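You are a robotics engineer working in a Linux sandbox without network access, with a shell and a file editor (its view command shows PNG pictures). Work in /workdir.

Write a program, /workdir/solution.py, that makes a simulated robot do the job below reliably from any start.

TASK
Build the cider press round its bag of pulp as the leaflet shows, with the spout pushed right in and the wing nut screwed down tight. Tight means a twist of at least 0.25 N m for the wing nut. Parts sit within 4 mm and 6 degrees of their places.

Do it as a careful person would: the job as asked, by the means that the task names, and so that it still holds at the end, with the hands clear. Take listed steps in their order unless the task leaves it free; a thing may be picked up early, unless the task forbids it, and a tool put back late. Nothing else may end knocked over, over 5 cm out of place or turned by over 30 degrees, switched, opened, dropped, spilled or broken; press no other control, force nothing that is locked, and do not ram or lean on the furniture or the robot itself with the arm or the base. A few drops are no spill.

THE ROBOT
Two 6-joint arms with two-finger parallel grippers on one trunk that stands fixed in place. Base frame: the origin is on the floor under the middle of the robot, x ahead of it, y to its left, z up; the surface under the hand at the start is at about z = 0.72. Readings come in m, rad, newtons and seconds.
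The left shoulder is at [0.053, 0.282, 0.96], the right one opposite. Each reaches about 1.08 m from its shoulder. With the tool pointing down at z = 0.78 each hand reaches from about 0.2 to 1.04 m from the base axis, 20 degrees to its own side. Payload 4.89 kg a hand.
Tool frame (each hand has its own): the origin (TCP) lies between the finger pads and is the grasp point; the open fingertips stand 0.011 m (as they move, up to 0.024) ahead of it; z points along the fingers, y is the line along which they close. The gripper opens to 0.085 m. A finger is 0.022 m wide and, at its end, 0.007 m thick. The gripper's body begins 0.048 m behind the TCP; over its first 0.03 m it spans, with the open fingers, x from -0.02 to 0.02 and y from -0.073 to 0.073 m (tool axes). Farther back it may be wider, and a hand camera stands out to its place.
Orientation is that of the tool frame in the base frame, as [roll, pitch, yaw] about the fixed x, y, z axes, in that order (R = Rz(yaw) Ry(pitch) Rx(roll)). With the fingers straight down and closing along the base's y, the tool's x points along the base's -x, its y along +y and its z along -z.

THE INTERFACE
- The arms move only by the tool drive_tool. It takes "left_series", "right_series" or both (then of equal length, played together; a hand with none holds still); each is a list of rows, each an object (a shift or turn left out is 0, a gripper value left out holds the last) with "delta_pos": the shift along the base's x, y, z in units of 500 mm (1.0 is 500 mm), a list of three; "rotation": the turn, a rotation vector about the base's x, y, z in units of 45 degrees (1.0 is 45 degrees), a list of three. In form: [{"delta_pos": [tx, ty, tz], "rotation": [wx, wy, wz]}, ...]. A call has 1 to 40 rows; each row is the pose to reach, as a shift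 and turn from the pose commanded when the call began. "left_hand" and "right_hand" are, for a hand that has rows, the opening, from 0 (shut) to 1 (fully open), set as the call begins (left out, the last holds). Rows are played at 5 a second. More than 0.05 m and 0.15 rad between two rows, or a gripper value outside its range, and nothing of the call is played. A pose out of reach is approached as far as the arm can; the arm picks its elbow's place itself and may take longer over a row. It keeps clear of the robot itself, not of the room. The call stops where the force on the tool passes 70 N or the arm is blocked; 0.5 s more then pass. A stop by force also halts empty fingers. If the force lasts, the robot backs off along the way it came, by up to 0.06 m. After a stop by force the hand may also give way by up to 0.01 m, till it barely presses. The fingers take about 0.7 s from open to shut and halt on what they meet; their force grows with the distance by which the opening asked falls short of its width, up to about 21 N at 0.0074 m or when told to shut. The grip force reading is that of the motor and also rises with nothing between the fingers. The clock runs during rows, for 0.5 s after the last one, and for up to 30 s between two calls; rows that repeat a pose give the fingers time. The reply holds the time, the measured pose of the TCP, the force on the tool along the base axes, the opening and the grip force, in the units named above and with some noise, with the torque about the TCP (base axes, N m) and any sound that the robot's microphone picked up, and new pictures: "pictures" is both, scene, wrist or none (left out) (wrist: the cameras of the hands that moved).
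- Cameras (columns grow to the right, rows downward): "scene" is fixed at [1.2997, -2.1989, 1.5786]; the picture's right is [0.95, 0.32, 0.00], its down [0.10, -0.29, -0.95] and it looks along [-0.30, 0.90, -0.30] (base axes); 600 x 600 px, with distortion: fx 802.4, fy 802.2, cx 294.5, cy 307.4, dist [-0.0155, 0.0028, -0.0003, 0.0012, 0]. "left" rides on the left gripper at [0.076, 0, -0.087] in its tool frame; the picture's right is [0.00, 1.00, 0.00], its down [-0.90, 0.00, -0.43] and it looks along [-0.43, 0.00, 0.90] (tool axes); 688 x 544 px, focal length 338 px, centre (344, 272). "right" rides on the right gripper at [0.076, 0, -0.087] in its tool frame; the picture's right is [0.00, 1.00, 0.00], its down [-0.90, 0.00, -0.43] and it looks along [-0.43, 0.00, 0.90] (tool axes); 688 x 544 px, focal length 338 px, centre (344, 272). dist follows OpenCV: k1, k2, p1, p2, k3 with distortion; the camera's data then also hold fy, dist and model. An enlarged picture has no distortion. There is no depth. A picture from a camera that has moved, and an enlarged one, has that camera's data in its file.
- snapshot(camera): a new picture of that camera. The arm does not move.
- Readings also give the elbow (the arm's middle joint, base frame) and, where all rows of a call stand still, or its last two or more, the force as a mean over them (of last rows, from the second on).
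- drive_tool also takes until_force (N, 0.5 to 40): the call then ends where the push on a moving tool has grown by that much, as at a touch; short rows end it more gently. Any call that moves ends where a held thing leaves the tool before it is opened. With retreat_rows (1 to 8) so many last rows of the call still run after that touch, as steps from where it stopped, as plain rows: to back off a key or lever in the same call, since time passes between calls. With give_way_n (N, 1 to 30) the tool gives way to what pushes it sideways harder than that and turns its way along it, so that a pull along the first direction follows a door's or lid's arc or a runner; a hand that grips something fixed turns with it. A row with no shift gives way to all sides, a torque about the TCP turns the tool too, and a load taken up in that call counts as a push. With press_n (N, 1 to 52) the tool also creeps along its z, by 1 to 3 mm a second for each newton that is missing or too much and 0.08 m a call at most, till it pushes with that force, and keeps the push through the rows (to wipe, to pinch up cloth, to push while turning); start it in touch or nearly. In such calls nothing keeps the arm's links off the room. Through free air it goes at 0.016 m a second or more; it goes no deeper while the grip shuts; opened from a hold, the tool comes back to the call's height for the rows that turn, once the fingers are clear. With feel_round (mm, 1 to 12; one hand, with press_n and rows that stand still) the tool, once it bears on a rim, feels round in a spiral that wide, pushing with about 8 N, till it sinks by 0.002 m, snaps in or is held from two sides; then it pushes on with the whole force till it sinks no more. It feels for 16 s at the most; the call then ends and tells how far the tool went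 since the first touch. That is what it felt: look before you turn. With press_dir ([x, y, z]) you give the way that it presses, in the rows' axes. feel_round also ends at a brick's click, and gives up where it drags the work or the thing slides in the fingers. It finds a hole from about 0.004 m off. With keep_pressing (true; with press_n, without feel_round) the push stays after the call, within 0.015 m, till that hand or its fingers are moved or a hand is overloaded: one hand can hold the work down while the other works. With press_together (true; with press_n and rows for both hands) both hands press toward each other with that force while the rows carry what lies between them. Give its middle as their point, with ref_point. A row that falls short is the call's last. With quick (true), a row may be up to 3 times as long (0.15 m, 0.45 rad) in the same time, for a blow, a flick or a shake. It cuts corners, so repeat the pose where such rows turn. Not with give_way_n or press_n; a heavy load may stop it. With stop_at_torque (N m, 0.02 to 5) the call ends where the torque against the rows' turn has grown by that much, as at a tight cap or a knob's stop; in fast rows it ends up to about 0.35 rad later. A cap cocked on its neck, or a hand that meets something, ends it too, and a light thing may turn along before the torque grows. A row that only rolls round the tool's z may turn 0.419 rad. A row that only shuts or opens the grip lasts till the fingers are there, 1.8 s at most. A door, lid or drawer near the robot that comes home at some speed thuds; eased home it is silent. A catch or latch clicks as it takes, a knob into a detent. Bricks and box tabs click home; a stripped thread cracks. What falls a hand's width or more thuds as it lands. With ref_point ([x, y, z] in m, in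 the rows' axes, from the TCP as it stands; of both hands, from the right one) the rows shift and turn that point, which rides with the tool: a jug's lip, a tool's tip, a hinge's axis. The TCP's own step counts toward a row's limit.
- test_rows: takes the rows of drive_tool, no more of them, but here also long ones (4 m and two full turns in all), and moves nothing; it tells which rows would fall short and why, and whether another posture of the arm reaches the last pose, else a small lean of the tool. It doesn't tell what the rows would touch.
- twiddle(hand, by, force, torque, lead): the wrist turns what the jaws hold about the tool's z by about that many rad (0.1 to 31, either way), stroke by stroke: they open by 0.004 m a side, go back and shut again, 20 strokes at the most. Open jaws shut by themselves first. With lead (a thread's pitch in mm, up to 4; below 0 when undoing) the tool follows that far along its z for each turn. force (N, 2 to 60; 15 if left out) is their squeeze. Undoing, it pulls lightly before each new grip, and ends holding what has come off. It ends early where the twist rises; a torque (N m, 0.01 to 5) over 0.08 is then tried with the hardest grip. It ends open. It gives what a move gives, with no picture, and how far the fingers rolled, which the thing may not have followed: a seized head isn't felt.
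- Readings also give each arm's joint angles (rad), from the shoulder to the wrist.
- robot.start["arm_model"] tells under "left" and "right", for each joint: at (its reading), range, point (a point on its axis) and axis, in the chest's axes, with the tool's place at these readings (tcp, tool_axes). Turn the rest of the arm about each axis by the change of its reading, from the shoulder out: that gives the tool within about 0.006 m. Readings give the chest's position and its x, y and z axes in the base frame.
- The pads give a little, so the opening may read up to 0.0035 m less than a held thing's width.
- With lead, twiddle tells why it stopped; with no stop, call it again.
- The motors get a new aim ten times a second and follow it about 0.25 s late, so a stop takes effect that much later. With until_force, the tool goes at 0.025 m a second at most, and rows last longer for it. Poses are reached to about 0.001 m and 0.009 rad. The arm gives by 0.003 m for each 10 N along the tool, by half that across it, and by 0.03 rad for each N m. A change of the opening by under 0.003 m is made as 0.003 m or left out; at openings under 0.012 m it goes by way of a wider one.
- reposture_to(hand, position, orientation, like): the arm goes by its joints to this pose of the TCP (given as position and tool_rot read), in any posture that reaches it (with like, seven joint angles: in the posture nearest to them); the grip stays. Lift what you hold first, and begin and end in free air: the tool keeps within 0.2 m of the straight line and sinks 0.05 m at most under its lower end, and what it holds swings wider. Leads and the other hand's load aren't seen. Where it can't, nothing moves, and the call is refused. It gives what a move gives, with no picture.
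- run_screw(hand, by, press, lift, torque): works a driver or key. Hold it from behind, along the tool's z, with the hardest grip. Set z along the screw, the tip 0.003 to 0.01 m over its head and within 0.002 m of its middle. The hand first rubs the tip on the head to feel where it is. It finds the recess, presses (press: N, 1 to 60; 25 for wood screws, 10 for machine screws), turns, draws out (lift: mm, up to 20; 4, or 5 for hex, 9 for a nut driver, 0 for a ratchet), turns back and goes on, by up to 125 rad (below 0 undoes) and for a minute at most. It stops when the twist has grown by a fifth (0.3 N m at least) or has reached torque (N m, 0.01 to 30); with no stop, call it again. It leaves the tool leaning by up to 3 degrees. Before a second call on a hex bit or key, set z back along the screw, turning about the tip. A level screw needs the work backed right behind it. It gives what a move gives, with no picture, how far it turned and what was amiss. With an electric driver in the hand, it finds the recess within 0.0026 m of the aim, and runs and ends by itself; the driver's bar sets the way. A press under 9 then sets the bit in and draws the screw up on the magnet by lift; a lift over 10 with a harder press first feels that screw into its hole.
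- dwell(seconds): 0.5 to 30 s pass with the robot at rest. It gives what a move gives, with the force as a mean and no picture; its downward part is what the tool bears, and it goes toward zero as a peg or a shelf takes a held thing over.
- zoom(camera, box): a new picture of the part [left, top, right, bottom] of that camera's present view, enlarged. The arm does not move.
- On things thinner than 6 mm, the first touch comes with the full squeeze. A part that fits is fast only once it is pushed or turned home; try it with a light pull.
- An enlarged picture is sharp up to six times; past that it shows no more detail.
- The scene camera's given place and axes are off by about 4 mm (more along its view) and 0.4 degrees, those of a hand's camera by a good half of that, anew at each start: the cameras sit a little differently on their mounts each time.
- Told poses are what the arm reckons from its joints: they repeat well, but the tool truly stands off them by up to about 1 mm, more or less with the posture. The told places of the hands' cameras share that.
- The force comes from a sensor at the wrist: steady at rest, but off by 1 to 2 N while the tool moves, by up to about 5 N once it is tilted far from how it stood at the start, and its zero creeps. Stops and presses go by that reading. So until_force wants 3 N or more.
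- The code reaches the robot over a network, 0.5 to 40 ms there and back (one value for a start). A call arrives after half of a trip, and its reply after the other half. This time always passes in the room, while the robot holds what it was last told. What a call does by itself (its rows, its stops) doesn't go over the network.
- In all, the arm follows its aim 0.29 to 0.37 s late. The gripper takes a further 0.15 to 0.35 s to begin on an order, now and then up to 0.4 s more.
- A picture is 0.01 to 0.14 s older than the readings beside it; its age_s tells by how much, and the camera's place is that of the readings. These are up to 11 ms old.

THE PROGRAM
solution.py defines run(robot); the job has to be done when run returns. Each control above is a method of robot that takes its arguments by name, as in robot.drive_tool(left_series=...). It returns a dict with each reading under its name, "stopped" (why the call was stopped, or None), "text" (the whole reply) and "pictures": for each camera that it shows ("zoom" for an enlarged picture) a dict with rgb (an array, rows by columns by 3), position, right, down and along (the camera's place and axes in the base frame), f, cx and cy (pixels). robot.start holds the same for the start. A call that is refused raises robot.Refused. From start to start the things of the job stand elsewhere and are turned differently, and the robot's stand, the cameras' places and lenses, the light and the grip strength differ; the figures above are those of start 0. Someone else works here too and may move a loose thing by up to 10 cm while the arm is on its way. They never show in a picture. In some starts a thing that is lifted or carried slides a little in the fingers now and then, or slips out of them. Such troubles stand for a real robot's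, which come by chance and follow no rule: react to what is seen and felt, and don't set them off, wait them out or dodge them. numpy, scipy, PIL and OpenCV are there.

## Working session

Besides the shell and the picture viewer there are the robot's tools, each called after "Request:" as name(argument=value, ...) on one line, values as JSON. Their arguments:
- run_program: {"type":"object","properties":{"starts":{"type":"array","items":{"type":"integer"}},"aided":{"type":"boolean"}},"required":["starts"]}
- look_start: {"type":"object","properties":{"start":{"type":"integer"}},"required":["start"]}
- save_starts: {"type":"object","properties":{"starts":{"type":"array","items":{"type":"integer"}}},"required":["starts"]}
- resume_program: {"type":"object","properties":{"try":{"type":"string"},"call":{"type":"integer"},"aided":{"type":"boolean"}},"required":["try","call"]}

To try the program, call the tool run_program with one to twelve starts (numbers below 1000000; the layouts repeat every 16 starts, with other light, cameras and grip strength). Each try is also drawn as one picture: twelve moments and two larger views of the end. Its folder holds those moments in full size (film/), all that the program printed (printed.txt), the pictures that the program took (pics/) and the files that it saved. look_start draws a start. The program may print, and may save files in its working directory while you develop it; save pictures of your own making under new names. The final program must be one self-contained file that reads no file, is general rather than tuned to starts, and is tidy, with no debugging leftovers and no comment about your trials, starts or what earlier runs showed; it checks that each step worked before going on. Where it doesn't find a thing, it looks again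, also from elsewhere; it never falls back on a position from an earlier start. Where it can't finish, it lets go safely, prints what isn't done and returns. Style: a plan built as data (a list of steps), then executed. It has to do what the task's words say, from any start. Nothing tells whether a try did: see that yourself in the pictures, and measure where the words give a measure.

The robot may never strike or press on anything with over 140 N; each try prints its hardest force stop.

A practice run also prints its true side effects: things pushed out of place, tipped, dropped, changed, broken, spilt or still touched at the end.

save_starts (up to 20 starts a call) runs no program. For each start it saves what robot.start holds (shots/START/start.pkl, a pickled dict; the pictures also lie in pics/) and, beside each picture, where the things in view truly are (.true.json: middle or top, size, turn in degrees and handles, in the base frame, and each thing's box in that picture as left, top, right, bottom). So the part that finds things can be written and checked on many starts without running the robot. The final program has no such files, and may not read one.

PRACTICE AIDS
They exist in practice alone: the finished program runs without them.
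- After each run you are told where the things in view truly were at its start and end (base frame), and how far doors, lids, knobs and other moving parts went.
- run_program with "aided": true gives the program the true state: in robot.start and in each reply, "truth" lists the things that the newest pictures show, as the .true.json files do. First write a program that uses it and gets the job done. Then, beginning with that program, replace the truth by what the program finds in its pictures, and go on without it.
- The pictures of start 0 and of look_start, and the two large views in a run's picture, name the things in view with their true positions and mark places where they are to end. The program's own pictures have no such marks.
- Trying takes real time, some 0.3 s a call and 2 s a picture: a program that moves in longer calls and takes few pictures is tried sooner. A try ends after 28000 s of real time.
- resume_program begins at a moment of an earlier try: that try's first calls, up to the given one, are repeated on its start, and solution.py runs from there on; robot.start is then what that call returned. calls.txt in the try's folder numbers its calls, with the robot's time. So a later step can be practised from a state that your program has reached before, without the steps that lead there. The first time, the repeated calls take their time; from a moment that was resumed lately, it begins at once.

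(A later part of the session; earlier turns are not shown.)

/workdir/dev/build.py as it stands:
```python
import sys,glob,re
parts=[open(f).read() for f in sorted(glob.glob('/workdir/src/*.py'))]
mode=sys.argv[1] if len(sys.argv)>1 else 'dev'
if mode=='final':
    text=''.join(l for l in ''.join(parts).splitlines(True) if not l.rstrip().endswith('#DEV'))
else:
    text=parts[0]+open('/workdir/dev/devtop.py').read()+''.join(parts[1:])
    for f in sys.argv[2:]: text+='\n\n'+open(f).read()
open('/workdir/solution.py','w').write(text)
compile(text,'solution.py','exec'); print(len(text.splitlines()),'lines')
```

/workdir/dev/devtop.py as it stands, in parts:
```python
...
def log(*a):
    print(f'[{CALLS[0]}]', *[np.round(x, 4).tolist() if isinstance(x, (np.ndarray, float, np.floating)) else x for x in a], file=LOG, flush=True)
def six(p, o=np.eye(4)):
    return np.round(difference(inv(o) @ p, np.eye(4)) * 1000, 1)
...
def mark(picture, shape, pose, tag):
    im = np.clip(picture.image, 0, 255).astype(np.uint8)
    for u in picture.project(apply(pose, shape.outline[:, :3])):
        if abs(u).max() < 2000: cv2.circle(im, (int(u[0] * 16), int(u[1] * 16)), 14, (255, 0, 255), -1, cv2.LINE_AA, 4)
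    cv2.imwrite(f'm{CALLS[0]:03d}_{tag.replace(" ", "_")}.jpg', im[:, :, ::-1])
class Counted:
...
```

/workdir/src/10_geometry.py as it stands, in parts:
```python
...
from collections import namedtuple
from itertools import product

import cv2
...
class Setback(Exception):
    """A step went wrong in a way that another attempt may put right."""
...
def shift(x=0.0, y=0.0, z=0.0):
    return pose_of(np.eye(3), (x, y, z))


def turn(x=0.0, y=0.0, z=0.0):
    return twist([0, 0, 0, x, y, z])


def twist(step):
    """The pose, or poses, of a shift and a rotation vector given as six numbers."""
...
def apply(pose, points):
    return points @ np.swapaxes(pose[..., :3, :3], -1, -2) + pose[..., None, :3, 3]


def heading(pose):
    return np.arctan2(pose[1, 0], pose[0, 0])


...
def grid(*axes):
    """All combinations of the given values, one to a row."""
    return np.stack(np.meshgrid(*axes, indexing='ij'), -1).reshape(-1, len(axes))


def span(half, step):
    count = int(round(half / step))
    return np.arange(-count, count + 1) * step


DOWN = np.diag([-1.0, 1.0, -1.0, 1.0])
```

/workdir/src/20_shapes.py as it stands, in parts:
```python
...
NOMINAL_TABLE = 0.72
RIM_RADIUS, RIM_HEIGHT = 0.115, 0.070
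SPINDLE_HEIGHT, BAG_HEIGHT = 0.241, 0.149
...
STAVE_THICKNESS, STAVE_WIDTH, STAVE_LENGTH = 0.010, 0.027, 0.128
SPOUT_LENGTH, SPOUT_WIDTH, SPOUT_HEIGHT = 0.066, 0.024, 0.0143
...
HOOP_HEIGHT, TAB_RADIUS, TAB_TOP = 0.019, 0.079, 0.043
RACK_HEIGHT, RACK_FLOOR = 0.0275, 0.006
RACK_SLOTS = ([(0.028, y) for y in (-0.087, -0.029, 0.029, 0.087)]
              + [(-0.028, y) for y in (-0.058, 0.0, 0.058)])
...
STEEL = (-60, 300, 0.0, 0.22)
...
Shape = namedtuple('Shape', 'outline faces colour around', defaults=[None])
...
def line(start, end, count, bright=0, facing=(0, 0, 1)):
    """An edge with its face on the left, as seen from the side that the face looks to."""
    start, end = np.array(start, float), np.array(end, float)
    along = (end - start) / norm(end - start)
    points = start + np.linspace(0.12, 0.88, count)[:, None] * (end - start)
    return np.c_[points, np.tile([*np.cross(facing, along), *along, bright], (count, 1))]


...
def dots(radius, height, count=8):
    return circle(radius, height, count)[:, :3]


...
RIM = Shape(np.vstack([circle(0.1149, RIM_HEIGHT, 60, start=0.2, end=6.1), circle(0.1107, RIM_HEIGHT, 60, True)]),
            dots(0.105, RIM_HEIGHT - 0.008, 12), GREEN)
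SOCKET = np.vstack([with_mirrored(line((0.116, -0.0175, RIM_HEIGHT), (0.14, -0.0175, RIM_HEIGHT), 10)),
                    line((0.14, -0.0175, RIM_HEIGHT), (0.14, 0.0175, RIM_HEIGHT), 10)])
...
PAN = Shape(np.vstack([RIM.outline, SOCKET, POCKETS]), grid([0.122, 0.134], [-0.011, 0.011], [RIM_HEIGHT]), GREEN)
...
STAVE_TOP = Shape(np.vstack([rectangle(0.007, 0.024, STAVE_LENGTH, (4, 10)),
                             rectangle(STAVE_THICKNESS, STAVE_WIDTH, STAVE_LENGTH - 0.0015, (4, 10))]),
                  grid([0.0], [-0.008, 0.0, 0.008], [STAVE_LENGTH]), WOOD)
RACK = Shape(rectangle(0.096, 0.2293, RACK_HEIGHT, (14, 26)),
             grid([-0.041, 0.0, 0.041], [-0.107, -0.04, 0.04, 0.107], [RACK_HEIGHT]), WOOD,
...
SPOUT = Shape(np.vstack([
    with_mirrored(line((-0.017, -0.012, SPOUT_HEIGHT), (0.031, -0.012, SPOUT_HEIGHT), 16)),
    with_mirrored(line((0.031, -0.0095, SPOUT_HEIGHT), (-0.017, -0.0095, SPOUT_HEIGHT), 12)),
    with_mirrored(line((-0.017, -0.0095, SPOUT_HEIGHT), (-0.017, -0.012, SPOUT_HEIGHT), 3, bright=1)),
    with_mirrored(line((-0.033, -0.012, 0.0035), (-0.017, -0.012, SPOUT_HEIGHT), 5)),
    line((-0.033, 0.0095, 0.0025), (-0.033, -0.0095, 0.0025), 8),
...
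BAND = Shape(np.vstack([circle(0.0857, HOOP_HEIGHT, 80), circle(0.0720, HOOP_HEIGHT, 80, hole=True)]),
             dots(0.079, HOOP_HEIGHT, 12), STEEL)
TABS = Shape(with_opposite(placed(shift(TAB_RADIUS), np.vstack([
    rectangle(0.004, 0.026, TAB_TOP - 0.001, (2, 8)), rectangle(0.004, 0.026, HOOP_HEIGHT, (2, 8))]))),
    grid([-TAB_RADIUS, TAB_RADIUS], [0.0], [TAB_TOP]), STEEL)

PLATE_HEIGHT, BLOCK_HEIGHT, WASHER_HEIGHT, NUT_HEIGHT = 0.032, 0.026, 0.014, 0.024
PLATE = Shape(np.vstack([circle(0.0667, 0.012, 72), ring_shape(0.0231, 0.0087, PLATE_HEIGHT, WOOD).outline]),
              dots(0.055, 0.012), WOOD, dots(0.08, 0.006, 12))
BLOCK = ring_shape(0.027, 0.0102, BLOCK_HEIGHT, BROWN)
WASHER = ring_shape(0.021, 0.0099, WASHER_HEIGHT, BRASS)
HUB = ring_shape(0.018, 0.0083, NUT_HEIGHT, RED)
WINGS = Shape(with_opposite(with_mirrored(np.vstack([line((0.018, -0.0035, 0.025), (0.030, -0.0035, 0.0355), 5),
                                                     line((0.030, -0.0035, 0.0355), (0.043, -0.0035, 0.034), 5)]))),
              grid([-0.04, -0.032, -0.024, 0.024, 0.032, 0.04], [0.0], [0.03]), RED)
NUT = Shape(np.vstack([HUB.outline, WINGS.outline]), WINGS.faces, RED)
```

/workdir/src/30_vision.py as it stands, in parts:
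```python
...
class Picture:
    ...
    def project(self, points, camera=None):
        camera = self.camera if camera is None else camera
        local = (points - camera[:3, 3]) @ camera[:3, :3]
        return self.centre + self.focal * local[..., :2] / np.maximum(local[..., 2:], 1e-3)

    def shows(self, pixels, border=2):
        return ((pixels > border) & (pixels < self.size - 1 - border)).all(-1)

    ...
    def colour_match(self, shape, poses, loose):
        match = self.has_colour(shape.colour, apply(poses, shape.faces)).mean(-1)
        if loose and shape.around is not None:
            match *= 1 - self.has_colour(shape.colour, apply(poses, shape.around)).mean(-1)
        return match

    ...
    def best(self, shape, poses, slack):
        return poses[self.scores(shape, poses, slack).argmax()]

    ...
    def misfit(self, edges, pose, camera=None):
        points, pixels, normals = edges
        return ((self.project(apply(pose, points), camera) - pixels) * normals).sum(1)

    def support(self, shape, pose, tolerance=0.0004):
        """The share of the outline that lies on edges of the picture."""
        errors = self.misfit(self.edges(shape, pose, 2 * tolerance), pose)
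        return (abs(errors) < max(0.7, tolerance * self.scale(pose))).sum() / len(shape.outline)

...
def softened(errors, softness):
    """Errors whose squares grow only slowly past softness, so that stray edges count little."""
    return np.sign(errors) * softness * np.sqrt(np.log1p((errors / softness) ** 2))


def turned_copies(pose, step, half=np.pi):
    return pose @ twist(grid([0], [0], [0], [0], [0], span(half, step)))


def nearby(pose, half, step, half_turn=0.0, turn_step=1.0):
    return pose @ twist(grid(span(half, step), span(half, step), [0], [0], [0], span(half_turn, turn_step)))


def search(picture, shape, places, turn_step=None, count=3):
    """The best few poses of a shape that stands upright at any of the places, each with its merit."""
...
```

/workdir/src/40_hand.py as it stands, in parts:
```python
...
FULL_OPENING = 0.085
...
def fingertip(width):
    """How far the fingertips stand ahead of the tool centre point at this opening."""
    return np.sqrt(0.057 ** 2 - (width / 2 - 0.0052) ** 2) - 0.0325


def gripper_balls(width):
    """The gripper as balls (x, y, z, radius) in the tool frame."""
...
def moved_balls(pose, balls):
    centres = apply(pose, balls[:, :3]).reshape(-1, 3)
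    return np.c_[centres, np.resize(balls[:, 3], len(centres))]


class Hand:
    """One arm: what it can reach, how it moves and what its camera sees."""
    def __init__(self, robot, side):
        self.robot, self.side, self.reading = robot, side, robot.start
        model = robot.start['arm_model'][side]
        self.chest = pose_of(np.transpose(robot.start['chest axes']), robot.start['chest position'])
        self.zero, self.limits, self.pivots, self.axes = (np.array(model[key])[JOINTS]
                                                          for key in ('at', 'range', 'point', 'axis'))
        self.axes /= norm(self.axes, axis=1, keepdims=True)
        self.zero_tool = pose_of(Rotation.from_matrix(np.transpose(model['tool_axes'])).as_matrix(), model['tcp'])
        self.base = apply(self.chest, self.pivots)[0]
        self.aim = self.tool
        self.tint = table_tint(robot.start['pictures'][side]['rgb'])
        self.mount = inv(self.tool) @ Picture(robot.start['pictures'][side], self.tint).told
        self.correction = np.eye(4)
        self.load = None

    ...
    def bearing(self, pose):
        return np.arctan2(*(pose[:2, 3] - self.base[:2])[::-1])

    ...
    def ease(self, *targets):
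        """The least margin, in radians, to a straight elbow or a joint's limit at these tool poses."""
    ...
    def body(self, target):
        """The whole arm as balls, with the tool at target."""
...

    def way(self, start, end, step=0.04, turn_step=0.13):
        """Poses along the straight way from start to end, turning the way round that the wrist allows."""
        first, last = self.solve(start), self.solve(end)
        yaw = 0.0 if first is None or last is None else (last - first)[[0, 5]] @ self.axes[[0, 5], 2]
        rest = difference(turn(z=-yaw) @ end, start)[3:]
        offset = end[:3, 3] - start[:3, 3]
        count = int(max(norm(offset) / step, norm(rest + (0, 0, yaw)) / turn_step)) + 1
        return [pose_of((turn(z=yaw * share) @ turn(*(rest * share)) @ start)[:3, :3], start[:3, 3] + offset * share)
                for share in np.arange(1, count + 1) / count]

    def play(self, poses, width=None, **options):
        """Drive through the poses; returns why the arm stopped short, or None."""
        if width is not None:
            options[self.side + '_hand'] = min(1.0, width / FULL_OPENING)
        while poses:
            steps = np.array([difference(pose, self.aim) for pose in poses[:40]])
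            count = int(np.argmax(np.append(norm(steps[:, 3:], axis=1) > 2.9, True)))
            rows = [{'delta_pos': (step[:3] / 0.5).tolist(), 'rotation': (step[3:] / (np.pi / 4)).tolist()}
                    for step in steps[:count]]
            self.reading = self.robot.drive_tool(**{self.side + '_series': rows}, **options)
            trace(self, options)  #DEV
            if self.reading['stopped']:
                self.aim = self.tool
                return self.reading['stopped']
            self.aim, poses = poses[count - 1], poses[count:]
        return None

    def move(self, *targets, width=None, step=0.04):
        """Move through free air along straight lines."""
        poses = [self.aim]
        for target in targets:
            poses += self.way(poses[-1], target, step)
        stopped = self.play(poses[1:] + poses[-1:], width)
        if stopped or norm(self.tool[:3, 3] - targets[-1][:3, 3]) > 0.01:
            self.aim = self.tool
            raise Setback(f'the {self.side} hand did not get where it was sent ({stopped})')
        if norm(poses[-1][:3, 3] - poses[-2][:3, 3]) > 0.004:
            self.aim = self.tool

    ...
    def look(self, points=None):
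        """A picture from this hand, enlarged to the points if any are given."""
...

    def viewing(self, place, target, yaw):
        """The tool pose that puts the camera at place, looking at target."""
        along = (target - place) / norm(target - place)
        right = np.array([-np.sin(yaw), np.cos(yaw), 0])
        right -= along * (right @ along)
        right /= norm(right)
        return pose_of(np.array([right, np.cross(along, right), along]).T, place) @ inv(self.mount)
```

View /workdir/pics/leaf.png

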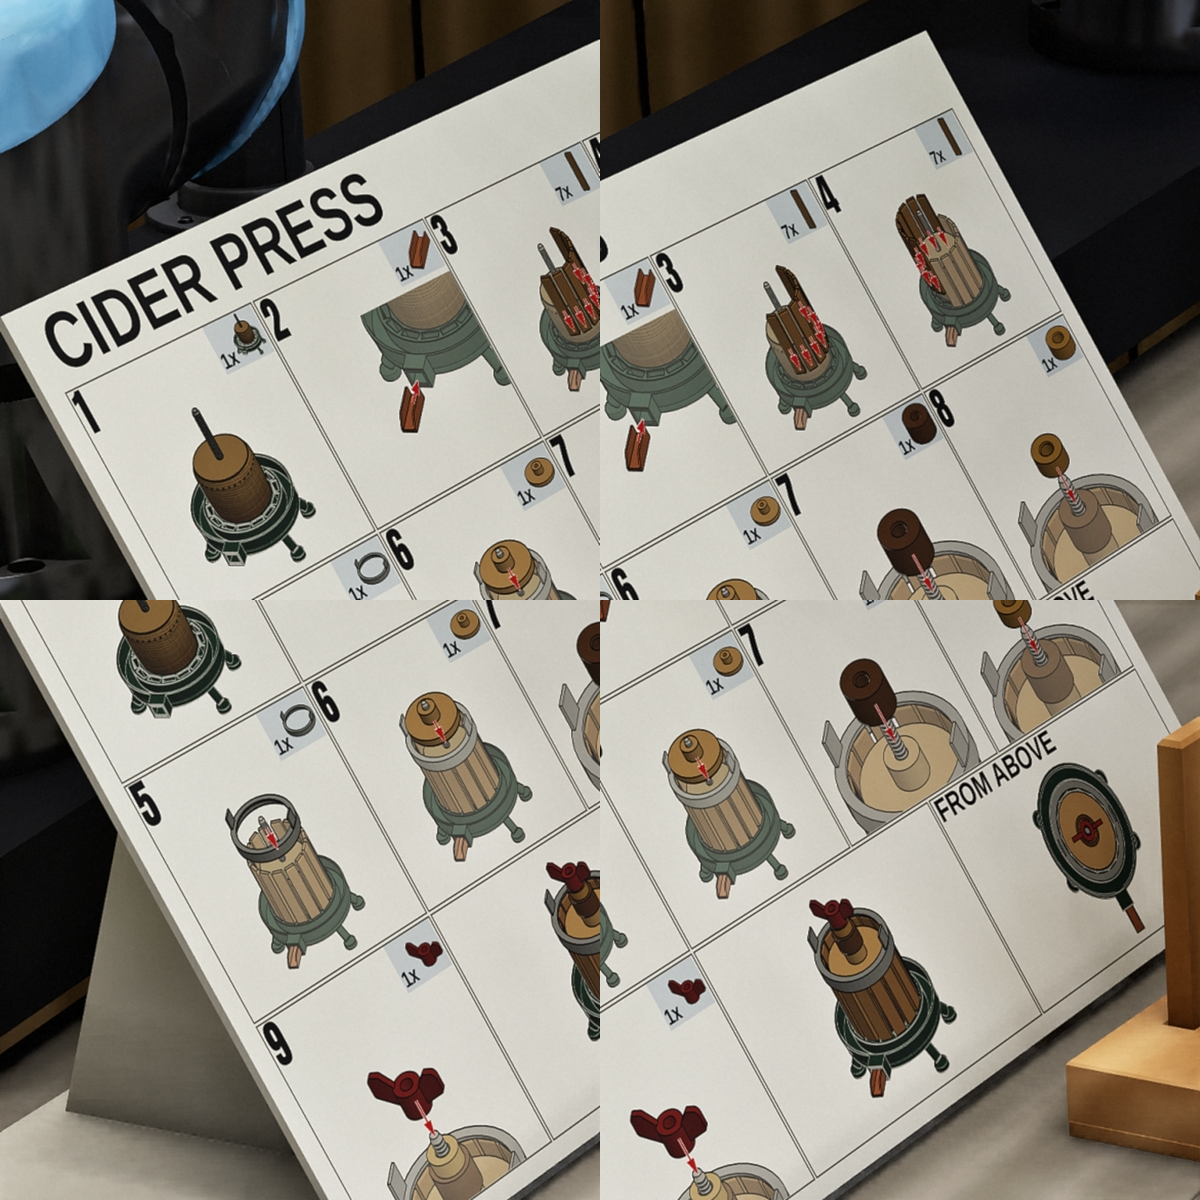

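```bash
cd /workdir; cat dev/t3.py dev/t4.py dev/k1.py | head -120; cat dev/meas.py; python - <<'E'
import pickle
d=pickle.load(open('shots/0/start.pkl','rb'))
print(d.keys()); print(d['arm_model']['left']); print(d['text'][:1500])
print({k:(v if k!='rgb' else v.shape) for k,v in d['pictures']['left'].items()})
E
```

```text
from meas import *
np.set_printoptions(suppress=True)
R='/workdir/runs/005_start0/'
pd,he=pickle.load(open('pan0.pkl','rb'))
def L(n):
    vs=[V(R+f'{n}{i}.pkl') for i in range(3)]
    for v in vs: v.he=he if n!='plate' else he*0
    return vs
vs=L('spout')
k=1/0.75
for nm,a,b,c in [('topfront near',(467,158),(852-688,283),((1207-1032)*k,(521-408)*k)),('topfront far',(521,276),(965-688,184),((1333-1032)*k,(519-408)*k)),('plug far',(222,411),(1195-688,437),((1331-1032)*k,(776-408)*k)),('lip far',(602,194),(908-688,69),((1329-1032)*k,(436-408)*k))]:
    print(nm,tri([(vs[1],a),(vs[2],b),(vs[0],c)]).round(4))
print('lipbot near',vs[1].onz((546,57),0.72).round(4),'plug bot near',vs[1].onz((139,241),0.72).round(4))
vs=L('nut'); c=np.array([0.69045,-0.03735,0.72])
# wing plane
t=[vs[0].onz(u,0.754) for u in [(0,0)]]
ims=[vs[0].rgb,L('rack')[1].rgb,L('hoop')[0].rgb]
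vs=[V(R+f'cal{i}.pkl') for i in range(11)]
for v in vs: v.he=he
def bag(d): return put(circle(d['r'],d['z'],100,1),0,(pd['x'],pd['y'],0))
fit(vs,bag,dict(r=0.062,z=0.872),['r','z'],[0.004,0.002,0.001])
def floor(d): return put(circle(d['r'],d['z'],100,1),0,(pd['x'],pd['y'],0))
d=fit(vs,floor,dict(r=0.111,z=0.773),['z'],[0.002,0.001],lambda v,P,d: ((P-[pd['x'],pd['y'],0])[:,:2]*(v.t-P)[:,:2]).sum(1)<-0.01)
def ringo(d): return put(circle(d['r'],d['z'],100,1),0,(pd['x'],pd['y'],0))
d=fit(vs,ringo,dict(r=0.087,z=0.79),['r','z'],[0.002,0.001],lambda v,P,d: panvis(v,P,pd))
# stave tops
vs=L('rack')
def st(d): return put(rect(-d['t']/2,d['t']/2,-d['w']/2,d['w']/2,d['z'],8,0),d['a'],(d['x'],d['y'],0))
for x,y in [(0.517,-0.447),(0.523,-0.39),(0.53,-0.332),(0.536,-0.274),(0.464,-0.412),(0.471,-0.355),(0.477,-0.297)]:
    fit(vs,st,dict(x=x+0.001,y=y,z=0.854,a=np.radians(-6),t=0.007,w=0.024),['x','y','z','a','t','w'],[0.001,0.0007])
# socket, start 3
R3='/workdir/runs/004_start3/'
vs=[V(R3+f'cal{i}.pkl') for i in (0,1,2,4,5)]+[V(R3+'sock0.pkl'),V(R3+'sock1.pkl')]
p=dict(pd); p.update(x=0.5395,y=-0.144,a=np.radians(-179))
p=fit(vs[:6],pan,p,['x','y','a'],[0.004,0.003,0.002,0.001],panvis,he=np.zeros(6)); vs[6].he=vs[0].he
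def loc(P): return ((P-[p['x'],p['y'],0])@rz(p['a'])).round(4)
for nm,a,b in [('top-l',(186,446),(878-688,464)),('top-r',(470,445),(1153-688,471)),('bot-l',(203,351),(909-688,297)),('mouth bl',(222,362),(926-688,316)),('mouth br',(436,360),(1133-688,319)),('mouth tl',(215,425),(905-688,437)),('mouth tr',(440,424),(1116-688,442)),('in bl',(235,375),(937-688,331)),('in br',(424,373),(1121-688,333))]:
    print(nm,loc(tri([(vs[5],a),(vs[6],b)])))
save(ims,3,sc=1)
from meas import *
R='/workdir/runs/006_start0/'
ims=[]
for n,ax in [('g85',0),('g20',0),('side',0)]:
    v=V(R+n+'.pkl'); im=v.rgb.copy()
    for z in np.arange(-0.02,0.161,0.02):
        for x in np.arange(-0.12,0.121,0.02):
            u=v.proj(np.array([0.62+x,-0.2,1.1+z])); cv2.circle(im,(int(u[0]),int(u[1])),4 if abs(x)+abs(z)<1e-6 else 2,(255,0,0),-1)
    ims.append(im[::-1,::-1])
for n in ['hoopside','hoopunder','held']: ims.append(V(R+n+'.pkl').rgb[::-1,::-1] if n!='held' else V(R+n+'.pkl').rgb)
save(ims,3,sc=0.9)
import pickle,glob,time,os
os.chdir('/tmp')
exec(''.join(open(f).read() for f in sorted(glob.glob('/workdir/src/[1-4]*.py'))))
class Rb: start=pickle.load(open('/workdir/shots/0/start.pkl','rb'))
h=Hand(Rb,'right'); np.set_printoptions(suppress=True,precision=3,linewidth=200)
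for p,r in [([0.5288, -0.0766, 1.0928],None),([0.4887,-0.1172,1.0925],[3.14,-0.349,1.574]),([0.6518,-0.3631,0.7657],[-3.14,0.004,-2.48])]:
    if r: t=time.time(); print(h.solve(pose_of(Rotation.from_euler('xyz',r).as_matrix(),p)),time.time()-t)
l=Hand(Rb,'left'); print(l.solve(pose_of(Rotation.from_euler('xyz',[3.14,1.072,1.571]).as_matrix(),[0.6196,0.0876,1.1952])))
for z in (0.75,0.8,0.9,1.0,1.04,1.1,1.2,1.3):
    print(z,[round(d,3) for d in np.arange(0.6,0.95,0.002) if l.ease(shift(0.06+d*0.8,0.42-d*0.6,z)@DOWN)>0][-1],end='; ')
print(h.mount,l.mount)
import numpy as np, pickle, cv2, json
from scipy.spatial.transform import Rotation as Rot
from scipy.optimize import least_squares
def rz(a): return Rot.from_rotvec([0,0,a]).as_matrix()
class V:
    def __init__(s,pic):
        if isinstance(pic,str):
            if pic.endswith('.pkl'): pic=pickle.load(open(pic,'rb'))
            else:
                j=json.load(open(pic[:-4]+'.json')); j['rgb']=cv2.imread(pic)[:,:,::-1].copy(); pic=j
        s.rgb=pic['rgb']; s.R=Rot.from_matrix(np.array([pic['right'],pic['down'],pic['along']]).T).as_matrix(); s.t=np.array(pic['position']); s.f=pic['f']; s.c=np.array([pic['cx'],pic['cy']])
        s.g=cv2.GaussianBlur(s.rgb.astype(np.float32),(0,0),0.8); s.he=np.zeros(6)
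    def cam(s,he=None):
        he=s.he if he is None else he
        return s.R@Rot.from_rotvec(he[3:]).as_matrix(), s.t+s.R@he[:3]
    def proj(s,P,he=None):
        R,t=s.cam(he); c=(np.asarray(P)-t)@R
        return s.c-0.5+s.f*c[...,:2]/c[...,2:]
    def ray(s,uv):
        R,t=s.cam(); d=np.append((np.array(uv,float)-s.c+0.5)/s.f,1)@R.T; return t,d/np.linalg.norm(d)
    def onz(s,uv,z):
        t,d=s.ray(uv); return t+d*(z-t[2])/d[2]
def tri(obs):
    A=np.zeros((3,3)); b=np.zeros(3)
    for v,uv in obs:
        t,d=v.ray(uv); M=np.eye(3)-np.outer(d,d); A+=M; b+=M@t
    return np.linalg.solve(A,b)
def edges(v,P,N,reach,sign):
    uv=v.proj(P); T=np.cross(N,[0,0,1.]); t=v.proj(P+1e-4*T)-uv; t/=np.linalg.norm(t,axis=1)[:,None]
    n=np.c_[t[:,1],-t[:,0]]; n*=np.sign(((v.proj(P+1e-4*N)-uv)*n).sum(1))[:,None]
    s=np.arange(-reach-1,reach+1.01,0.5)
    q=uv[:,None,None]+s[None,:,None,None]*n[:,None,None]+np.array([-2,0,2.])[None,None,:,None]*t[:,None,None]
    pr=cv2.remap(v.g,q[...,0].reshape(len(P),-1).astype(np.float32),q[...,1].reshape(len(P),-1).astype(np.float32),cv2.INTER_LINEAR).reshape(len(P),len(s),3,3).mean(2)
    d=pr[:,2:]-pr[:,:-2]
    g=np.where(sign[:,None]==0,np.linalg.norm(d,axis=2),-sign[:,None]*d.sum(2)/1.73)
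    k=g[:,1:-1].argmax(1)+1; i=np.arange(len(P)); a,b,c=g[i,k-1],g[i,k],g[i,k+1]
    off=s[k+1]+0.5*np.clip(0.5*(a-c)/np.minimum(a-2*b+c,-1e-6),-1,1)
    H,W=v.rgb.shape[:2]
    ok=(b>5)&(b>=a)&(b>=c)&(uv[:,0]>reach)&(uv[:,0]<W-reach)&(uv[:,1]>reach)&(uv[:,1]<H-reach)
    return uv+off[:,None]*n,n,ok
def circle(r,z,n,sign,a0=0,a1=2*np.pi):
    a=np.linspace(a0,a1,n,endpoint=False); N=np.c_[np.cos(a),np.sin(a),0*a]
    return N*r+[0,0,z],N,np.full(n,sign)
def seg(p,q,n,sign):
    p,q=np.array(p,float),np.array(q,float); d=q-p; N=np.array([d[1],-d[0],0]); N/=np.linalg.norm(N)
    return p+np.linspace(0.15,0.85,n)[:,None]*d,np.tile(N,(n,1)),np.full(n,sign)
def rect(x0,x1,y0,y1,z,n,sign):
    c=[(x0,y0,z),(x1,y0,z),(x1,y1,z),(x0,y1,z)]
    return cat([seg(c[i],c[(i+1)%4],n,sign) for i in range(4)])
def cat(L): return tuple(np.concatenate(x) for x in zip(*L))
def put(m,a,p=(0,0,0)): return m[0]@rz(a).T+p,m[1]@rz(a).T,m[2]
def fit(views,model,par,free,reaches,vis=None,he=None):
    he_free=he is not None
    x=np.array([par[k] for k in free]+(list(he) if he_free else []))
    def un(x):
        d=dict(par); d.update(zip(free,x)); return d,(x[len(free):] if he_free else None)
    for reach in reaches:
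        d,h=un(x); P,N,S=model(d); obs=[]
        for v in views:
            if he_free: v.he=h
            px=reach*v.f/np.linalg.norm(P.mean(0)-v.t)
            m,n,ok=edges(v,P,N,max(2,round(px)),S)
            if vis: ok&=vis(v,P,d)
            obs.append((m,n,ok))
        def res(x):
            d,h=un(x); P=model(d)[0]
            return np.concatenate([((v.proj(P[ok],h)-m[ok])*n[ok]).sum(1) for v,(m,n,ok) in zip(views,obs)]+([h[:3]/0.01,h[3:]/0.02] if he_free else []))
        r=least_squares(res,x,loss='cauchy',f_scale=max(0.7,px/6),x_scale=1e-3); x=r.x
    d,h=un(x)
    if he_free:
        for v in views: v.he=h
    print('n',len(r.fun),'med',np.median(abs(r.fun)).round(3),{k:round(float(d[k]),5) for k in free},None if h is None else h.round(5))
    return d
def draw(v,P,col=(255,0,0),im=None):
    im=v.rgb.copy() if im is None else im
    for u in v.proj(P): cv2.circle(im,(int(u[0]*16),int(u[1]*16)),12,col,-1,cv2.LINE_AA,4)
    return im
def save(ims,n,fn='/workdir/pics/m1.png',sc=1):
    ims=list(ims)
    while len(ims)%n: ims.append(ims[0]*0)
    W=np.vstack([np.hstack(ims[i:i+n]) for i in range(0,len(ims),n)])
    if sc!=1: W=cv2.resize(W,None,fx=sc,fy=sc,interpolation=cv2.INTER_AREA)
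    cv2.imwrite(fn,W[:,:,::-1])
def pan(d):
    L=[circle(d['ro'],d['zr'],120,0),circle(d['ri'],d['zr'],120,-1),circle(d['rs'],d['zs'],60,1)]
    pk=rect(d['rp']-d['pt']/2,d['rp']+d['pt']/2,-d['pw']/2,d['pw']/2,d['zp'],4,-1)
    L+=[put(pk,(k+0.5)*np.pi/7) for k in range(14)]
    w=d['sw']/2; z=d['zk']
    L+=[seg((0.117,-w,z),(d['sl'],-w,z),10,0),seg((d['sl'],-w,z),(d['sl'],w,z),10,0),seg((d['sl'],w,z),(0.117,w,z),10,0)]
    return put(cat(L),d['a'],(d['x'],d['y'],0))
def panvis(v,P,d):
    ok=np.ones(len(P),bool)
    for z,r in ((0.80,0.066),(0.83,0.067),(0.86,0.066),(0.875,0.063)):
        q=P+(v.t-P)*((z-P[:,2])/(v.t[2]-P[:,2]))[:,None]
        ok&=(np.hypot(q[:,0]-d['x'],q[:,1]-d['y'])>r)|(P[:,2]>z)
    return ok
dict_keys(['stopped', 'text', 'time_s', 'left_position', 'left_tool_rot', 'left_ft_force', 'left_moment', 'left_width', 'left_finger_force', 'left_joint angles', 'left_elbow', 'right_position', 'right_tool_rot', 'right_ft_force', 'right_moment', 'right_width', 'right_finger_force', 'right_joint angles', 'right_elbow', 'chest position', 'chest axes', 'pictures', 'arm_model'])
{'at': [0.05341, -0.1138, 0.0, 1.74289, 1.62909, 1.5708, 0.05341], 'range': [[-2.96706, 2.96706], [-1.65806, 1.95477], [0.0, 0.0], [0.03491, 2.86234], [-1.15192, 4.76475], [-2.96706, 2.96706], [-3.05433, 3.05433]], 'point': [[0.06, 0.42, 0.0], [0.0526, 0.2822, 0.0], [0.0526, 0.2822, 0.0], [0.0114, 0.4156, 0.4222], [0.4022, 0.3947, 0.3995], [0.3954, 0.2679, 0.3995], [0.4953, 0.2626, 0.2995]], 'axis': [[0.0, 0.0, -1.0], [0.0533, 0.9986, 0.0], [0.0, 0.0, 0.0], [0.0533, 0.9986, 0.0], [-0.0533, -0.9986, 0.0], [0.9986, -0.0533, 0.0002], [-0.0002, 0.0001, 1.0]], 'slides': [False, False, False, False, False, False, False], 'tcp': [0.4953, 0.2626, 0.1574], 'tool_axes': [[-1.0, 0.0, -0.0002], [0.0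, 1.0, -0.0001], [0.0002, -0.0001, -1.0]]}
time_s: 0.0
left_position: [0.4954, 0.2625, 1.1173]
left_tool_rot: [3.141, 0.0, 3.141]
left_ft_force: [0.0, 0.0, 0.0]
left_moment: [0.0, 0.0, 0.0]
left_width: 0.0853
left_finger_force: 0.0
left_joint angles: [0.054, -0.113, 0.0, 1.744, 1.628, 1.571, 0.054]
left_elbow: [0.0109, 0.4162, 1.382]
right_position: [0.5841, -0.1967, 1.0468]
right_tool_rot: [-3.142, 0.0, 3.142]
right_ft_force: [0.0, 0.0, 0.0]
right_moment: [0.0, 0.0, 0.0]
right_width: 0.0853
right_finger_force: 0.1
right_joint angles: [0.166, 0.171, 0.0, 1.632, 1.803, 1.571, 0.166]
right_elbow: [0.1299, -0.4011, 1.3792]
chest position: [0.0001, -0.0001, 0.9601]
chest axes: [[1.0, 0.0, 0.0], [0.0, 1.0, 0.0], [0.0, 0.0, 1.0]]
{'position': array([0.4184, 0.2627, 1.2039]), 'right': array([-0.e+00,  1.e+00,  3.e-04]), 'down': array([ 0.9017, -0.    ,  0.4325]), 'along': array([ 4.325e-01,  4.000e-04, -9.017e-01]), 'f': 337.9, 'cx': 344.0, 'cy': 272.0, 'age_s': 0.033, 'rgb': (544, 688, 3)}
```

```bash
cd /workdir
python - <<'E'
import re
s=open('src/40_hand.py').read()
i=s.index('    def viewing(')
s=s[:i].rstrip()+'\n\n\n'
s=s.replace('''    def way(self, start, end, step=0.04''','''    def raised(self, pose, height):
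        """The pose at that height or above, drawn in towards the shoulder as far as the reach demands."""
        pose = shift(z=max(0.0, height - pose[2, 3])) @ pose
        inward = turn(z=self.bearing(pose))[:3, 0] * -0.015
        nearer = (shift(*(inward * count)) @ pose for count in range(15))
        return next((option for option in nearer if self.ease(option) > 0), pose)

    def way(self, start, end, step=0.04''')
s=s.replace('''    def play(self''','''    def path(self, targets, step=0.04):
        poses = [self.aim]
        for target in targets:
            poses += self.way(poses[-1], target, step)
        return poses

    def play(self''')
s=s.replace('''        poses = [self.aim]
        for target in targets:
            poses += self.way(poses[-1], target, step)
        stopped =''','''        poses = self.path(targets, step)
        stopped =''')
s=s.replace('''        self.aim = self.tool
        self.tint''','''        self.home = shift(*(self.base[:2] * (1, 0.85) + (0.36, 0)), NOMINAL_TABLE + 0.48) @ DOWN
        self.aim = self.tool
        self.tint''')
open('src/40_hand.py','w').write(s)
s=open('src/20_shapes.py').read()
s=s.replace('''RACK = Shape(''','''HELD_STAVE = STAVE_TOP._replace(outline=np.vstack([
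    STAVE_TOP.outline, line((-0.005, -0.0135, 0.0015), (0.005, -0.0135, 0.0015), 8, facing=(0, -1, 0)),
    line((0.005, -0.0125, 0.0), (0.005, -0.0125, 0.1), 10, facing=(0, -1, 0)),
    line((-0.005, -0.0125, 0.1), (-0.005, -0.0125, 0.0), 10, facing=(0, -1, 0))]))
RACK = Shape(''')
s=s.replace('''
PLATE_HEIGHT, BLOCK''','''HOOP = Shape(np.vstack([BAND.outline, TABS.outline]), BAND.faces, STEEL)

PLATE_HEIGHT, BLOCK''')
open('src/20_shapes.py','w').write(s)
E
cat > src/45_kinds.py <<'E'
# ---------------------------------------------------------------------------------------------
# How each kind of thing is seen and held
# ---------------------------------------------------------------------------------------------

PAD = 0.008
ANY_TURN = np.arange(24) * np.pi / 12
TILTS = (0.0, 0.25, -0.25, 0.5, -0.5)

# shape: all that is fitted. outer: what a search looks for. marks: what shows the turn of a round thing.
# columns: its bulk as upright cylinders (x, y, top, radius). turns: those that leave it the same.
# width and opening: of the fingers on it and round it. grips: tool poses in its frame, the best first.
Kind = namedtuple('Kind', 'name shape outer marks columns turns width opening grips',
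                  defaults=[None, None, None])


def grip_at(x, height, width, yaw=0.0, tilt=0.0):
    """The tool's pose in a part's frame, with the lowest corner of the fingertips at that height."""
    pad_height = height + PAD * np.cos(tilt) + 0.011 * abs(np.sin(tilt))
    return shift(x, 0, pad_height) @ turn(z=yaw) @ turn(y=tilt) @ DOWN @ shift(z=PAD - fingertip(width))


def ring_kind(name, shape, columns, width, tips, tilts=TILTS):
    return Kind(name, shape, shape, None, np.array(columns), ANY_TURN, width, min(width + 0.024, FULL_OPENING),
                [grip_at(0, tips, width, tilt=tilt) for tilt in tilts])


THE_PAN = Kind('pan', PAN, RIM, PAN._replace(outline=SOCKET),
               np.array([(0, 0, RIM_HEIGHT, RIM_RADIUS), (0, 0, BAG_HEIGHT, 0.066), (0, 0, SPINDLE_HEIGHT, 0.008),
                         *grid([0.121, 0.134], [-0.0105, 0.0, 0.0105], [RIM_HEIGHT], [0.007])]), [0.0])
A_RACK = Kind('rack', RACK, RACK, None, grid([-0.027, 0.027], span(0.093, 0.031), [RACK_HEIGHT], [0.024]),
              [0.0, np.pi])
A_STAVE = Kind('stave', STAVE_TOP, STAVE_TOP, None, grid([0], [-0.0085, 0, 0.0085], [STAVE_LENGTH], [0.0055]),
               [0.0, np.pi], STAVE_THICKNESS, 0.030,
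               [grip_at(0, STAVE_LENGTH - 0.018, STAVE_THICKNESS, np.pi / 2)])
THE_SPOUT = Kind('spout', SPOUT, SPOUT, None, grid([-0.021, 0, 0.021], [0], [SPOUT_HEIGHT], [0.013]),
                 [0.0], SPOUT_WIDTH, 0.044,
                 [grip_at(-0.0095, 0.0025, SPOUT_WIDTH, yaw, tilt) for tilt in TILTS[:3] for yaw in (0, np.pi)])
THE_HOOP = Kind('hoop', HOOP, BAND, TABS,
                np.vstack([np.c_[dots(TAB_RADIUS, HOOP_HEIGHT, 40), np.full(40, 0.008)],
                           grid([-TAB_RADIUS, TAB_RADIUS], [-0.01, 0, 0.01], [TAB_TOP], [0.004])]),
                [0.0, np.pi], 0.004, 0.024,
                [grip_at(TAB_RADIUS, HOOP_HEIGHT + 0.002, 0.004, yaw) for yaw in (np.pi / 2, -np.pi / 2)])
THE_PLATE = ring_kind('plate', PLATE, [(0, 0, 0.012, 0.0667), (0, 0, PLATE_HEIGHT, 0.023)], 0.046, 0.015,
                      (-0.55, 0.55))
THE_BLOCK = ring_kind('block', BLOCK, [(0, 0, BLOCK_HEIGHT, 0.027)], 0.054, 0.007)
THE_WASHER = ring_kind('washer', WASHER, [(0, 0, WASHER_HEIGHT, 0.021)], 0.042, 0.003)
THE_NUT = ring_kind('wing nut', HUB, [(0, 0, NUT_HEIGHT, 0.018), *grid(span(0.04, 0.01), [0], [0.036], [0.006])],
                    0.036, 0.005)._replace(shape=NUT, marks=WINGS, turns=[0.0, np.pi])
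LOOSE_PARTS = (THE_HOOP, THE_PLATE, THE_NUT, THE_BLOCK, THE_WASHER, THE_SPOUT)


class Thing:
    """A thing on the table, in a hand (its pose in the tool's frame) or built in (in the pan's frame)."""

    def __init__(self, kind, pose):
        self.kind, self.pose = kind, pose

    def outline(self, frame=np.eye(4)):
        return apply(frame @ self.pose, self.kind.shape.outline[:, :3])


def settled(picture, kind, guess, doubt, find_turn=False):
    """The pose of an upright thing that is within doubt of the guess."""
    pose = guess
    step = max(doubt / 5, 0.001)
    if kind.marks is None and len(kind.turns) <= 2:
        pose = picture.best(kind.shape, nearby(pose, doubt, step, 0.12, 0.03), step)
    else:
        pose = picture.best(kind.outer, nearby(pose, doubt, step), step)
    if find_turn and kind.marks is not None:
        pose = picture.best(kind.marks, turned_copies(picture.fit(kind.outer, pose), 0.02), 0.0015)
    elif find_turn and len(kind.turns) == 1:
        ends = [picture.fit(kind.shape, pose @ turn(z=angle)) for angle in (0, np.pi)]
        pose = picture.best(kind.shape, np.array(ends), 0.0005)
    return picture.fit(kind.shape, pose, reaches=(0.002, 0.0012, 0.0008))


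def likeness(picture, kind, pose):
    """From 0 to 1, how well the picture bears out a loose thing at that pose."""
    return picture.support(kind.outer, pose, 0.0006) * picture.colour_match(kind.outer, pose, True)


E
cat > src/50_bench.py <<'E'
# ---------------------------------------------------------------------------------------------
# The table: where things are, and how the hands get about over them
# ---------------------------------------------------------------------------------------------

LOOKOUTS = [(0.58, -0.33), (0.58, 0.2), (0.42, -0.25), (0.66, -0.1), (0.42, 0.15), (0.7, -0.55), (0.7, 0.4)]
WORK_AREA = np.arange(0.28, 1.04, 0.004), np.arange(-0.84, 0.64, 0.004)
# The leaflet leans back at the robot's edge of the table; the hands keep out of that strip.
BACK_STRIP = np.vstack([grid([0.28 - 0.55 * top], span(0.8, 0.04), [top], [0.04]) for top in np.arange(1, 6) * 0.05])
# Turn about the upright from the arm's bearing, lean towards the shoulder and lean to the side.
CALIBRATION_VIEWS = [(-2.1, 0.1, 0.0), (-1.0, 0.35, 0.25), (0.1, -0.1, -0.15), (1.2, 0.35, -0.25), (2.2, 0.1, 0.15)]


class Bench:
    """What is known of the things on the table, and safe ways between them."""

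    def __init__(self, robot):
        self.robot = robot
        self.hands = [Hand(robot, side) for side in ('left', 'right')]
        self.table = NOMINAL_TABLE
        self.things, self.built = [], []

    def known(self, kind):
        return [thing for thing in self.things if thing.kind is kind]

    @property
    def pan(self):
        return self.known(THE_PAN)[0]

    def other(self, hand):
        return self.hands[hand is self.hands[0]]

    def nearest_hand(self, place):
        return min(self.hands, key=lambda hand: (hand.load is not None, norm(hand.base[:2] - place[:2])))

    def columns(self, ignore=()):
        columns = [moved_balls(thing.pose, thing.kind.columns) for thing in self.things if thing not in ignore]
        columns += [moved_balls(self.pan.pose @ thing.pose, thing.kind.columns)
                    for thing in self.built if thing not in ignore]
        return np.vstack(columns + [moved_balls(shift(z=self.table), BACK_STRIP)])

    def gaps(self, points, radius=0.0, ignore=()):
        """How far level discs of that radius round the points are from the nearest thing."""
        columns = self.columns(ignore)
        across = cdist(points[:, :2], columns[:, :2]) - columns[:, 3] - radius
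        return np.hypot(np.maximum(across, 0), np.maximum(points[:, 2:] - columns[:, 2], 0)).min(1)

    def room(self, tools, width, load=None, ignore=()):
        """The least gap between the things and a gripper, with its load, at these tool poses."""
        tools = np.array(tools)
        balls = moved_balls(tools, gripper_balls(width))
        room = (self.gaps(balls[:, :3], ignore=ignore) - balls[:, 3]).min()
        if load is not None:
            room = min(room, self.gaps((tools @ load.pose)[:, :3, 3], load.kind.radius, ignore).min())
        return room

    @staticmethod
    def apart(first, second):
        """The gap between two bodies given as balls."""
        return (cdist(first[:, :3], second[:, :3]) - first[:, 3:] - second[:, 3]).min()

    def travel(self, hand, target, width=None, alone=True):
        """Go up, over and down to the target, as high as the reach allows; alone parks the other hand."""
        other = self.other(hand)
        if alone and norm(other.aim[:3, 3] - other.home[:3, 3]) > 0.02:
            self.travel(other, other.home, alone=False)
        opening = hand.width if width is None else max(width, hand.width)
        needed = min(0.012, self.room([hand.aim, target], opening, hand.load) - 0.002)
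        hanging = 0.03 if hand.load is None else max(0.03, hand.load.pose[2, 3])
        bystander = other.body(other.aim)
        spacing = min(0.03, self.apart(hand.body(hand.aim), bystander) - 0.01)
        for height in self.table + hanging + np.arange(SPINDLE_HEIGHT + 0.04, 0.0, -0.03):
            corners = [hand.raised(hand.aim, height), hand.raised(target, height), target]
            poses = hand.path(corners, 0.015)
            if (self.room(poses, opening, hand.load) > needed and hand.ease(*poses[1::3]) > -0.1
                    and all(self.apart(hand.body(pose), bystander) > spacing for pose in poses[1::3])):
                return hand.move(*corners, width=width)
        raise Setback(f'there is no free way for the {hand.side} hand')

    def survey(self, *kinds):
        """Find things of these kinds afresh, from one lookout after another."""
        old = [thing for thing in self.things if thing.kind in kinds]
        wanted = list(kinds) + [A_RACK] * (A_RACK in kinds)
        for x, y in LOOKOUTS:
            hand = self.nearest_hand(np.array([x, y]))
            lookout = hand.raised(shift(x, y, self.table) @ DOWN, self.table + 0.5)
            if norm(lookout[:2, 3] - (x, y)) > 0.15:
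                continue
            self.travel(hand, lookout, None if hand.load else FULL_OPENING)
            picture = hand.look()
            for kind in list(wanted):
                thing = self.spot(hand, picture, kind, old)
                if thing is not None:
                    self.things = [kept for kept in self.things if kept.kind is not kind or kept not in old]
                    self.things.append(thing)
                    wanted.remove(kind)
            if not wanted:
                return
        raise Setback('the ' + ' and the '.join(kind.name for kind in wanted) + ' could not be found')

    def spot(self, hand, picture, kind, ignore, around=None):
        """Search the picture for a thing of that kind, and confirm it in an enlarged picture."""
        places = grid(*WORK_AREA, [self.table])
        if around is not None:
            places = places[norm(places - around, axis=1) < 0.13]
        places = places[picture.shows(picture.project(places), 10)]
        turn_step = None if kind.marks is not None or len(kind.turns) > 2 else 0.007 / kind.radius
        taken = [thing for thing in self.things if thing not in ignore]
        for thing in taken:
            if thing.kind is not THE_PAN or kind is not THE_PAN:
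                for x, y, _, radius in moved_balls(thing.pose, thing.kind.columns):
                    places = places[np.hypot(places[:, 0] - x, places[:, 1] - y) > radius + 0.008]
        for merit, guess in sorted(search(picture, kind.outer, places, turn_step), key=lambda found: -found[0]):
            thing = Thing(kind, guess)
            close = hand.look(apply(guess, np.vstack([dots(kind.radius, 0.0), dots(kind.radius, kind.height)])))
            thing.pose = settled(close, kind, guess, 0.004, find_turn=True)
            log('spot', kind.name, hand.side, merit, likeness(close, kind, thing.pose), close.support(kind.shape, thing.pose), six(thing.pose))  #DEV
            mark(close, kind.shape, thing.pose, kind.name)  #DEV
            if likeness(close, kind, thing.pose) > 0.4:
                return thing
        return None

    def pan_view(self, hand, yaw=0.0, lean_in=0.1, lean_aside=0.0):
        """A tool pose from which the whole pan shows above the fingers."""
        centre = shift(*self.pan.pose[:2, 3], self.table + RIM_HEIGHT)
        views = [centre @ turn(z=hand.bearing(centre)) @ turn(lean_aside, -lean_in - more) @ turn(z=yaw) @ DOWN
                 @ shift(-0.01, 0, -0.25 / np.cos(lean_in + more) ** 0.5) for more in np.arange(0, 0.6, 0.05)]
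        return next((view for view in views if hand.ease(view) > 0.1), None)

    def calibrate(self, hand):
        """Find how the camera truly sits on the hand, from views of the pan at several turns and leans."""
        pictures, edges = [], []
        for view in (self.pan_view(hand, *angles) for angles in CALIBRATION_VIEWS):
            if view is None:
                continue
            self.travel(hand, view, FULL_OPENING)
            picture = hand.look(apply(self.pan.pose, dots(0.15, RIM_HEIGHT, 16)))
            pose = picture.best(RIM, nearby(self.pan.pose, 0.016, 0.002), 0.002)
            pose = picture.fit(RIM, pose, [0.01, 0.01, 0.004, 0.004, 0.004, 1e-5])
            pose = picture.best(PAN, turned_copies(pose, 0.01, 0.08), 0.001)
            pose = picture.fit(PAN, pose, [0.01, 0.01, 0.004, 0.006, 0.006, 0.1], (0.002, 0.001, 0.0007))
            log('cal view', hand.side, picture.support(RIM, pose), picture.support(PAN, pose), six(pose, self.pan.pose))  #DEV
            if picture.support(RIM, pose) < 0.3:
                self.survey(THE_PAN)
                raise Setback('the pan is not where it was')
            pictures.append(picture)
            edges.append(picture.edges(PAN, pose, 0.0007))
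        # The unknowns, in units of their likely sizes: the mount, the pan, and the arm's error at each view.
        sizes = np.array([[0.003] * 3 + [0.005] * 3, [0.02, 0.02, 0.001, 1e-4, 1e-4, 0.1]]
                         + [[0.0002] * 3 + [0.0005] * 3] * len(pictures))
        level = shift(z=self.table - self.pan.pose[2, 3]) @ self.pan.pose

        def errors(unknowns):
            mount, moved, *strays = twist(unknowns.reshape(-1, 6) * sizes)
            misfits = [picture.misfit(found, level @ moved, picture.told @ stray @ mount)
                       for picture, found, stray in zip(pictures, edges, strays)]
            return np.concatenate([softened(np.concatenate(misfits), 0.7), unknowns])

        unknowns = least_squares(errors, np.zeros(sizes.size), max_nfev=40).x.reshape(-1, 6)
        log('cal', hand.side, unknowns[:2] * sizes[:2] * 1000, 'strays', abs(unknowns[2:]).max(0))  #DEV
        if len(pictures) < 3 or abs(unknowns[2:]).max() > 10:
            self.survey(THE_PAN)
            raise Setback(f'the views of the {hand.side} camera do not agree')
        hand.correction, moved = twist(unknowns[:2] * sizes[:2])
        self.table += moved[2, 3] / 2
        self.pan.pose = shift(*(level @ moved)[:2, 3], self.table) @ turn(z=heading(level @ moved))

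    def count_staves(self):
        """Find the racks afresh, and the staves that stand in them."""
        self.survey(A_RACK)
        staves = []
        for rack in self.known(A_RACK):
            hand = self.nearest_hand(rack.pose[:3, 3])
            self.travel(hand, hand.raised(shift(*rack.pose[:3, 3]) @ DOWN, self.table + 0.33), FULL_OPENING)
            picture = hand.look(np.vstack([rack.outline(), rack.outline(shift(z=0.11))]))
            rack.pose = settled(picture, A_RACK, rack.pose, 0.004)
            options = []
            for pose in (rack.pose, rack.pose @ turn(z=np.pi)):
                slots = [picture.fit(STAVE_TOP, pose @ shift(x, y, RACK_FLOOR), reaches=(0.0015, 0.0008))
                         for x, y in RACK_SLOTS]
                log('slots', [round(picture.support(STAVE_TOP, slot), 2) for slot in slots], [six(s, pose)[:2].tolist() for s in slots])  #DEV
                options.append((pose, [slot for slot in slots if picture.support(STAVE_TOP, slot) > 0.4]))
            rack.pose, slots = max(options, key=lambda option: len(option[1]))
            mark(picture, STAVE_TOP, slots[0] if slots else rack.pose, 'staves')  #DEV
            staves += [Thing(A_STAVE, slot) for slot in slots]
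        self.things = [thing for thing in self.things if thing.kind is not A_STAVE] + staves


E
python - <<'E'
s=open('/workdir/src/45_kinds.py').read()
old=s[s.index("# shape: all that"):s.index("def grip_at")]
new='''
@dataclass(eq=False)
class Kind:
    name: str
    shape: Shape                # all that is fitted
    outer: Shape                # what a search looks for
    marks: Optional[Shape]      # what shows the turn of a round thing
    columns: np.ndarray         # its bulk as upright cylinders: x, y, top, radius
    turns: Sequence             # the turns that leave it the same
    width: float = 0.0          # between the fingers on it
    opening: float = 0.0        # between the fingers on their way to it
    grips: Sequence = ()        # tool poses in its frame, the best first

    @property
    def radius(self):
        return (norm(self.columns[:, :2], axis=1) + self.columns[:, 3]).max()

    @property
    def height(self):
        return self.shape.outline[:, 2].max()


'''
s=s.replace(old,new)
s=s.replace('''THE_NUT = ring_kind('wing nut', HUB, [(0, 0, NUT_HEIGHT, 0.018), *grid(span(0.04, 0.01), [0], [0.036], [0.006])],
                    0.036, 0.005)._replace(shape=NUT, marks=WINGS, turns=[0.0, np.pi])''','''THE_NUT = Kind('wing nut', NUT, HUB, WINGS,
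               np.array([(0, 0, NUT_HEIGHT, 0.018), *grid(span(0.04, 0.01), [0], [0.036], [0.006])]),
               [0.0, np.pi], 0.036, 0.056, [grip_at(0, 0.005, 0.036, tilt=tilt) for tilt in TILTS])''')
open('/workdir/src/45_kinds.py','w').write(s)
s=open('/workdir/src/10_geometry.py').read()
s=s.replace("from itertools import product\n","from dataclasses import dataclass\nfrom itertools import product\nfrom typing import Optional, Sequence\n").replace("from scipy.spatial.transform","from scipy.spatial.distance import cdist\nfrom scipy.spatial.transform")
open('/workdir/src/10_geometry.py','w').write(s)
E
cat > dev/r1.py <<'E'
def run(robot):
    import traceback
    b = Bench(Counted(robot))
    try:
        t=time.time(); b.survey(THE_PAN); log('time',time.time()-t)
        for h in b.hands[::-1]: b.calibrate(h)
        log('pan', six(b.pan.pose), 'time',time.time()-t)
        b.count_staves(); log('staves', len(b.known(A_STAVE)),'time',time.time()-t)
        b.survey(*LOOSE_PARTS)
        for th in b.things: log(th.kind.name, six(th.pose))
        log('time',time.time()-t, time.process_time())
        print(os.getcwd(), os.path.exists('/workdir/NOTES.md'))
    except Exception:
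        log(traceback.format_exc())
E
python dev/build.py dev dev/r1.py
```

```text
920 lines
```

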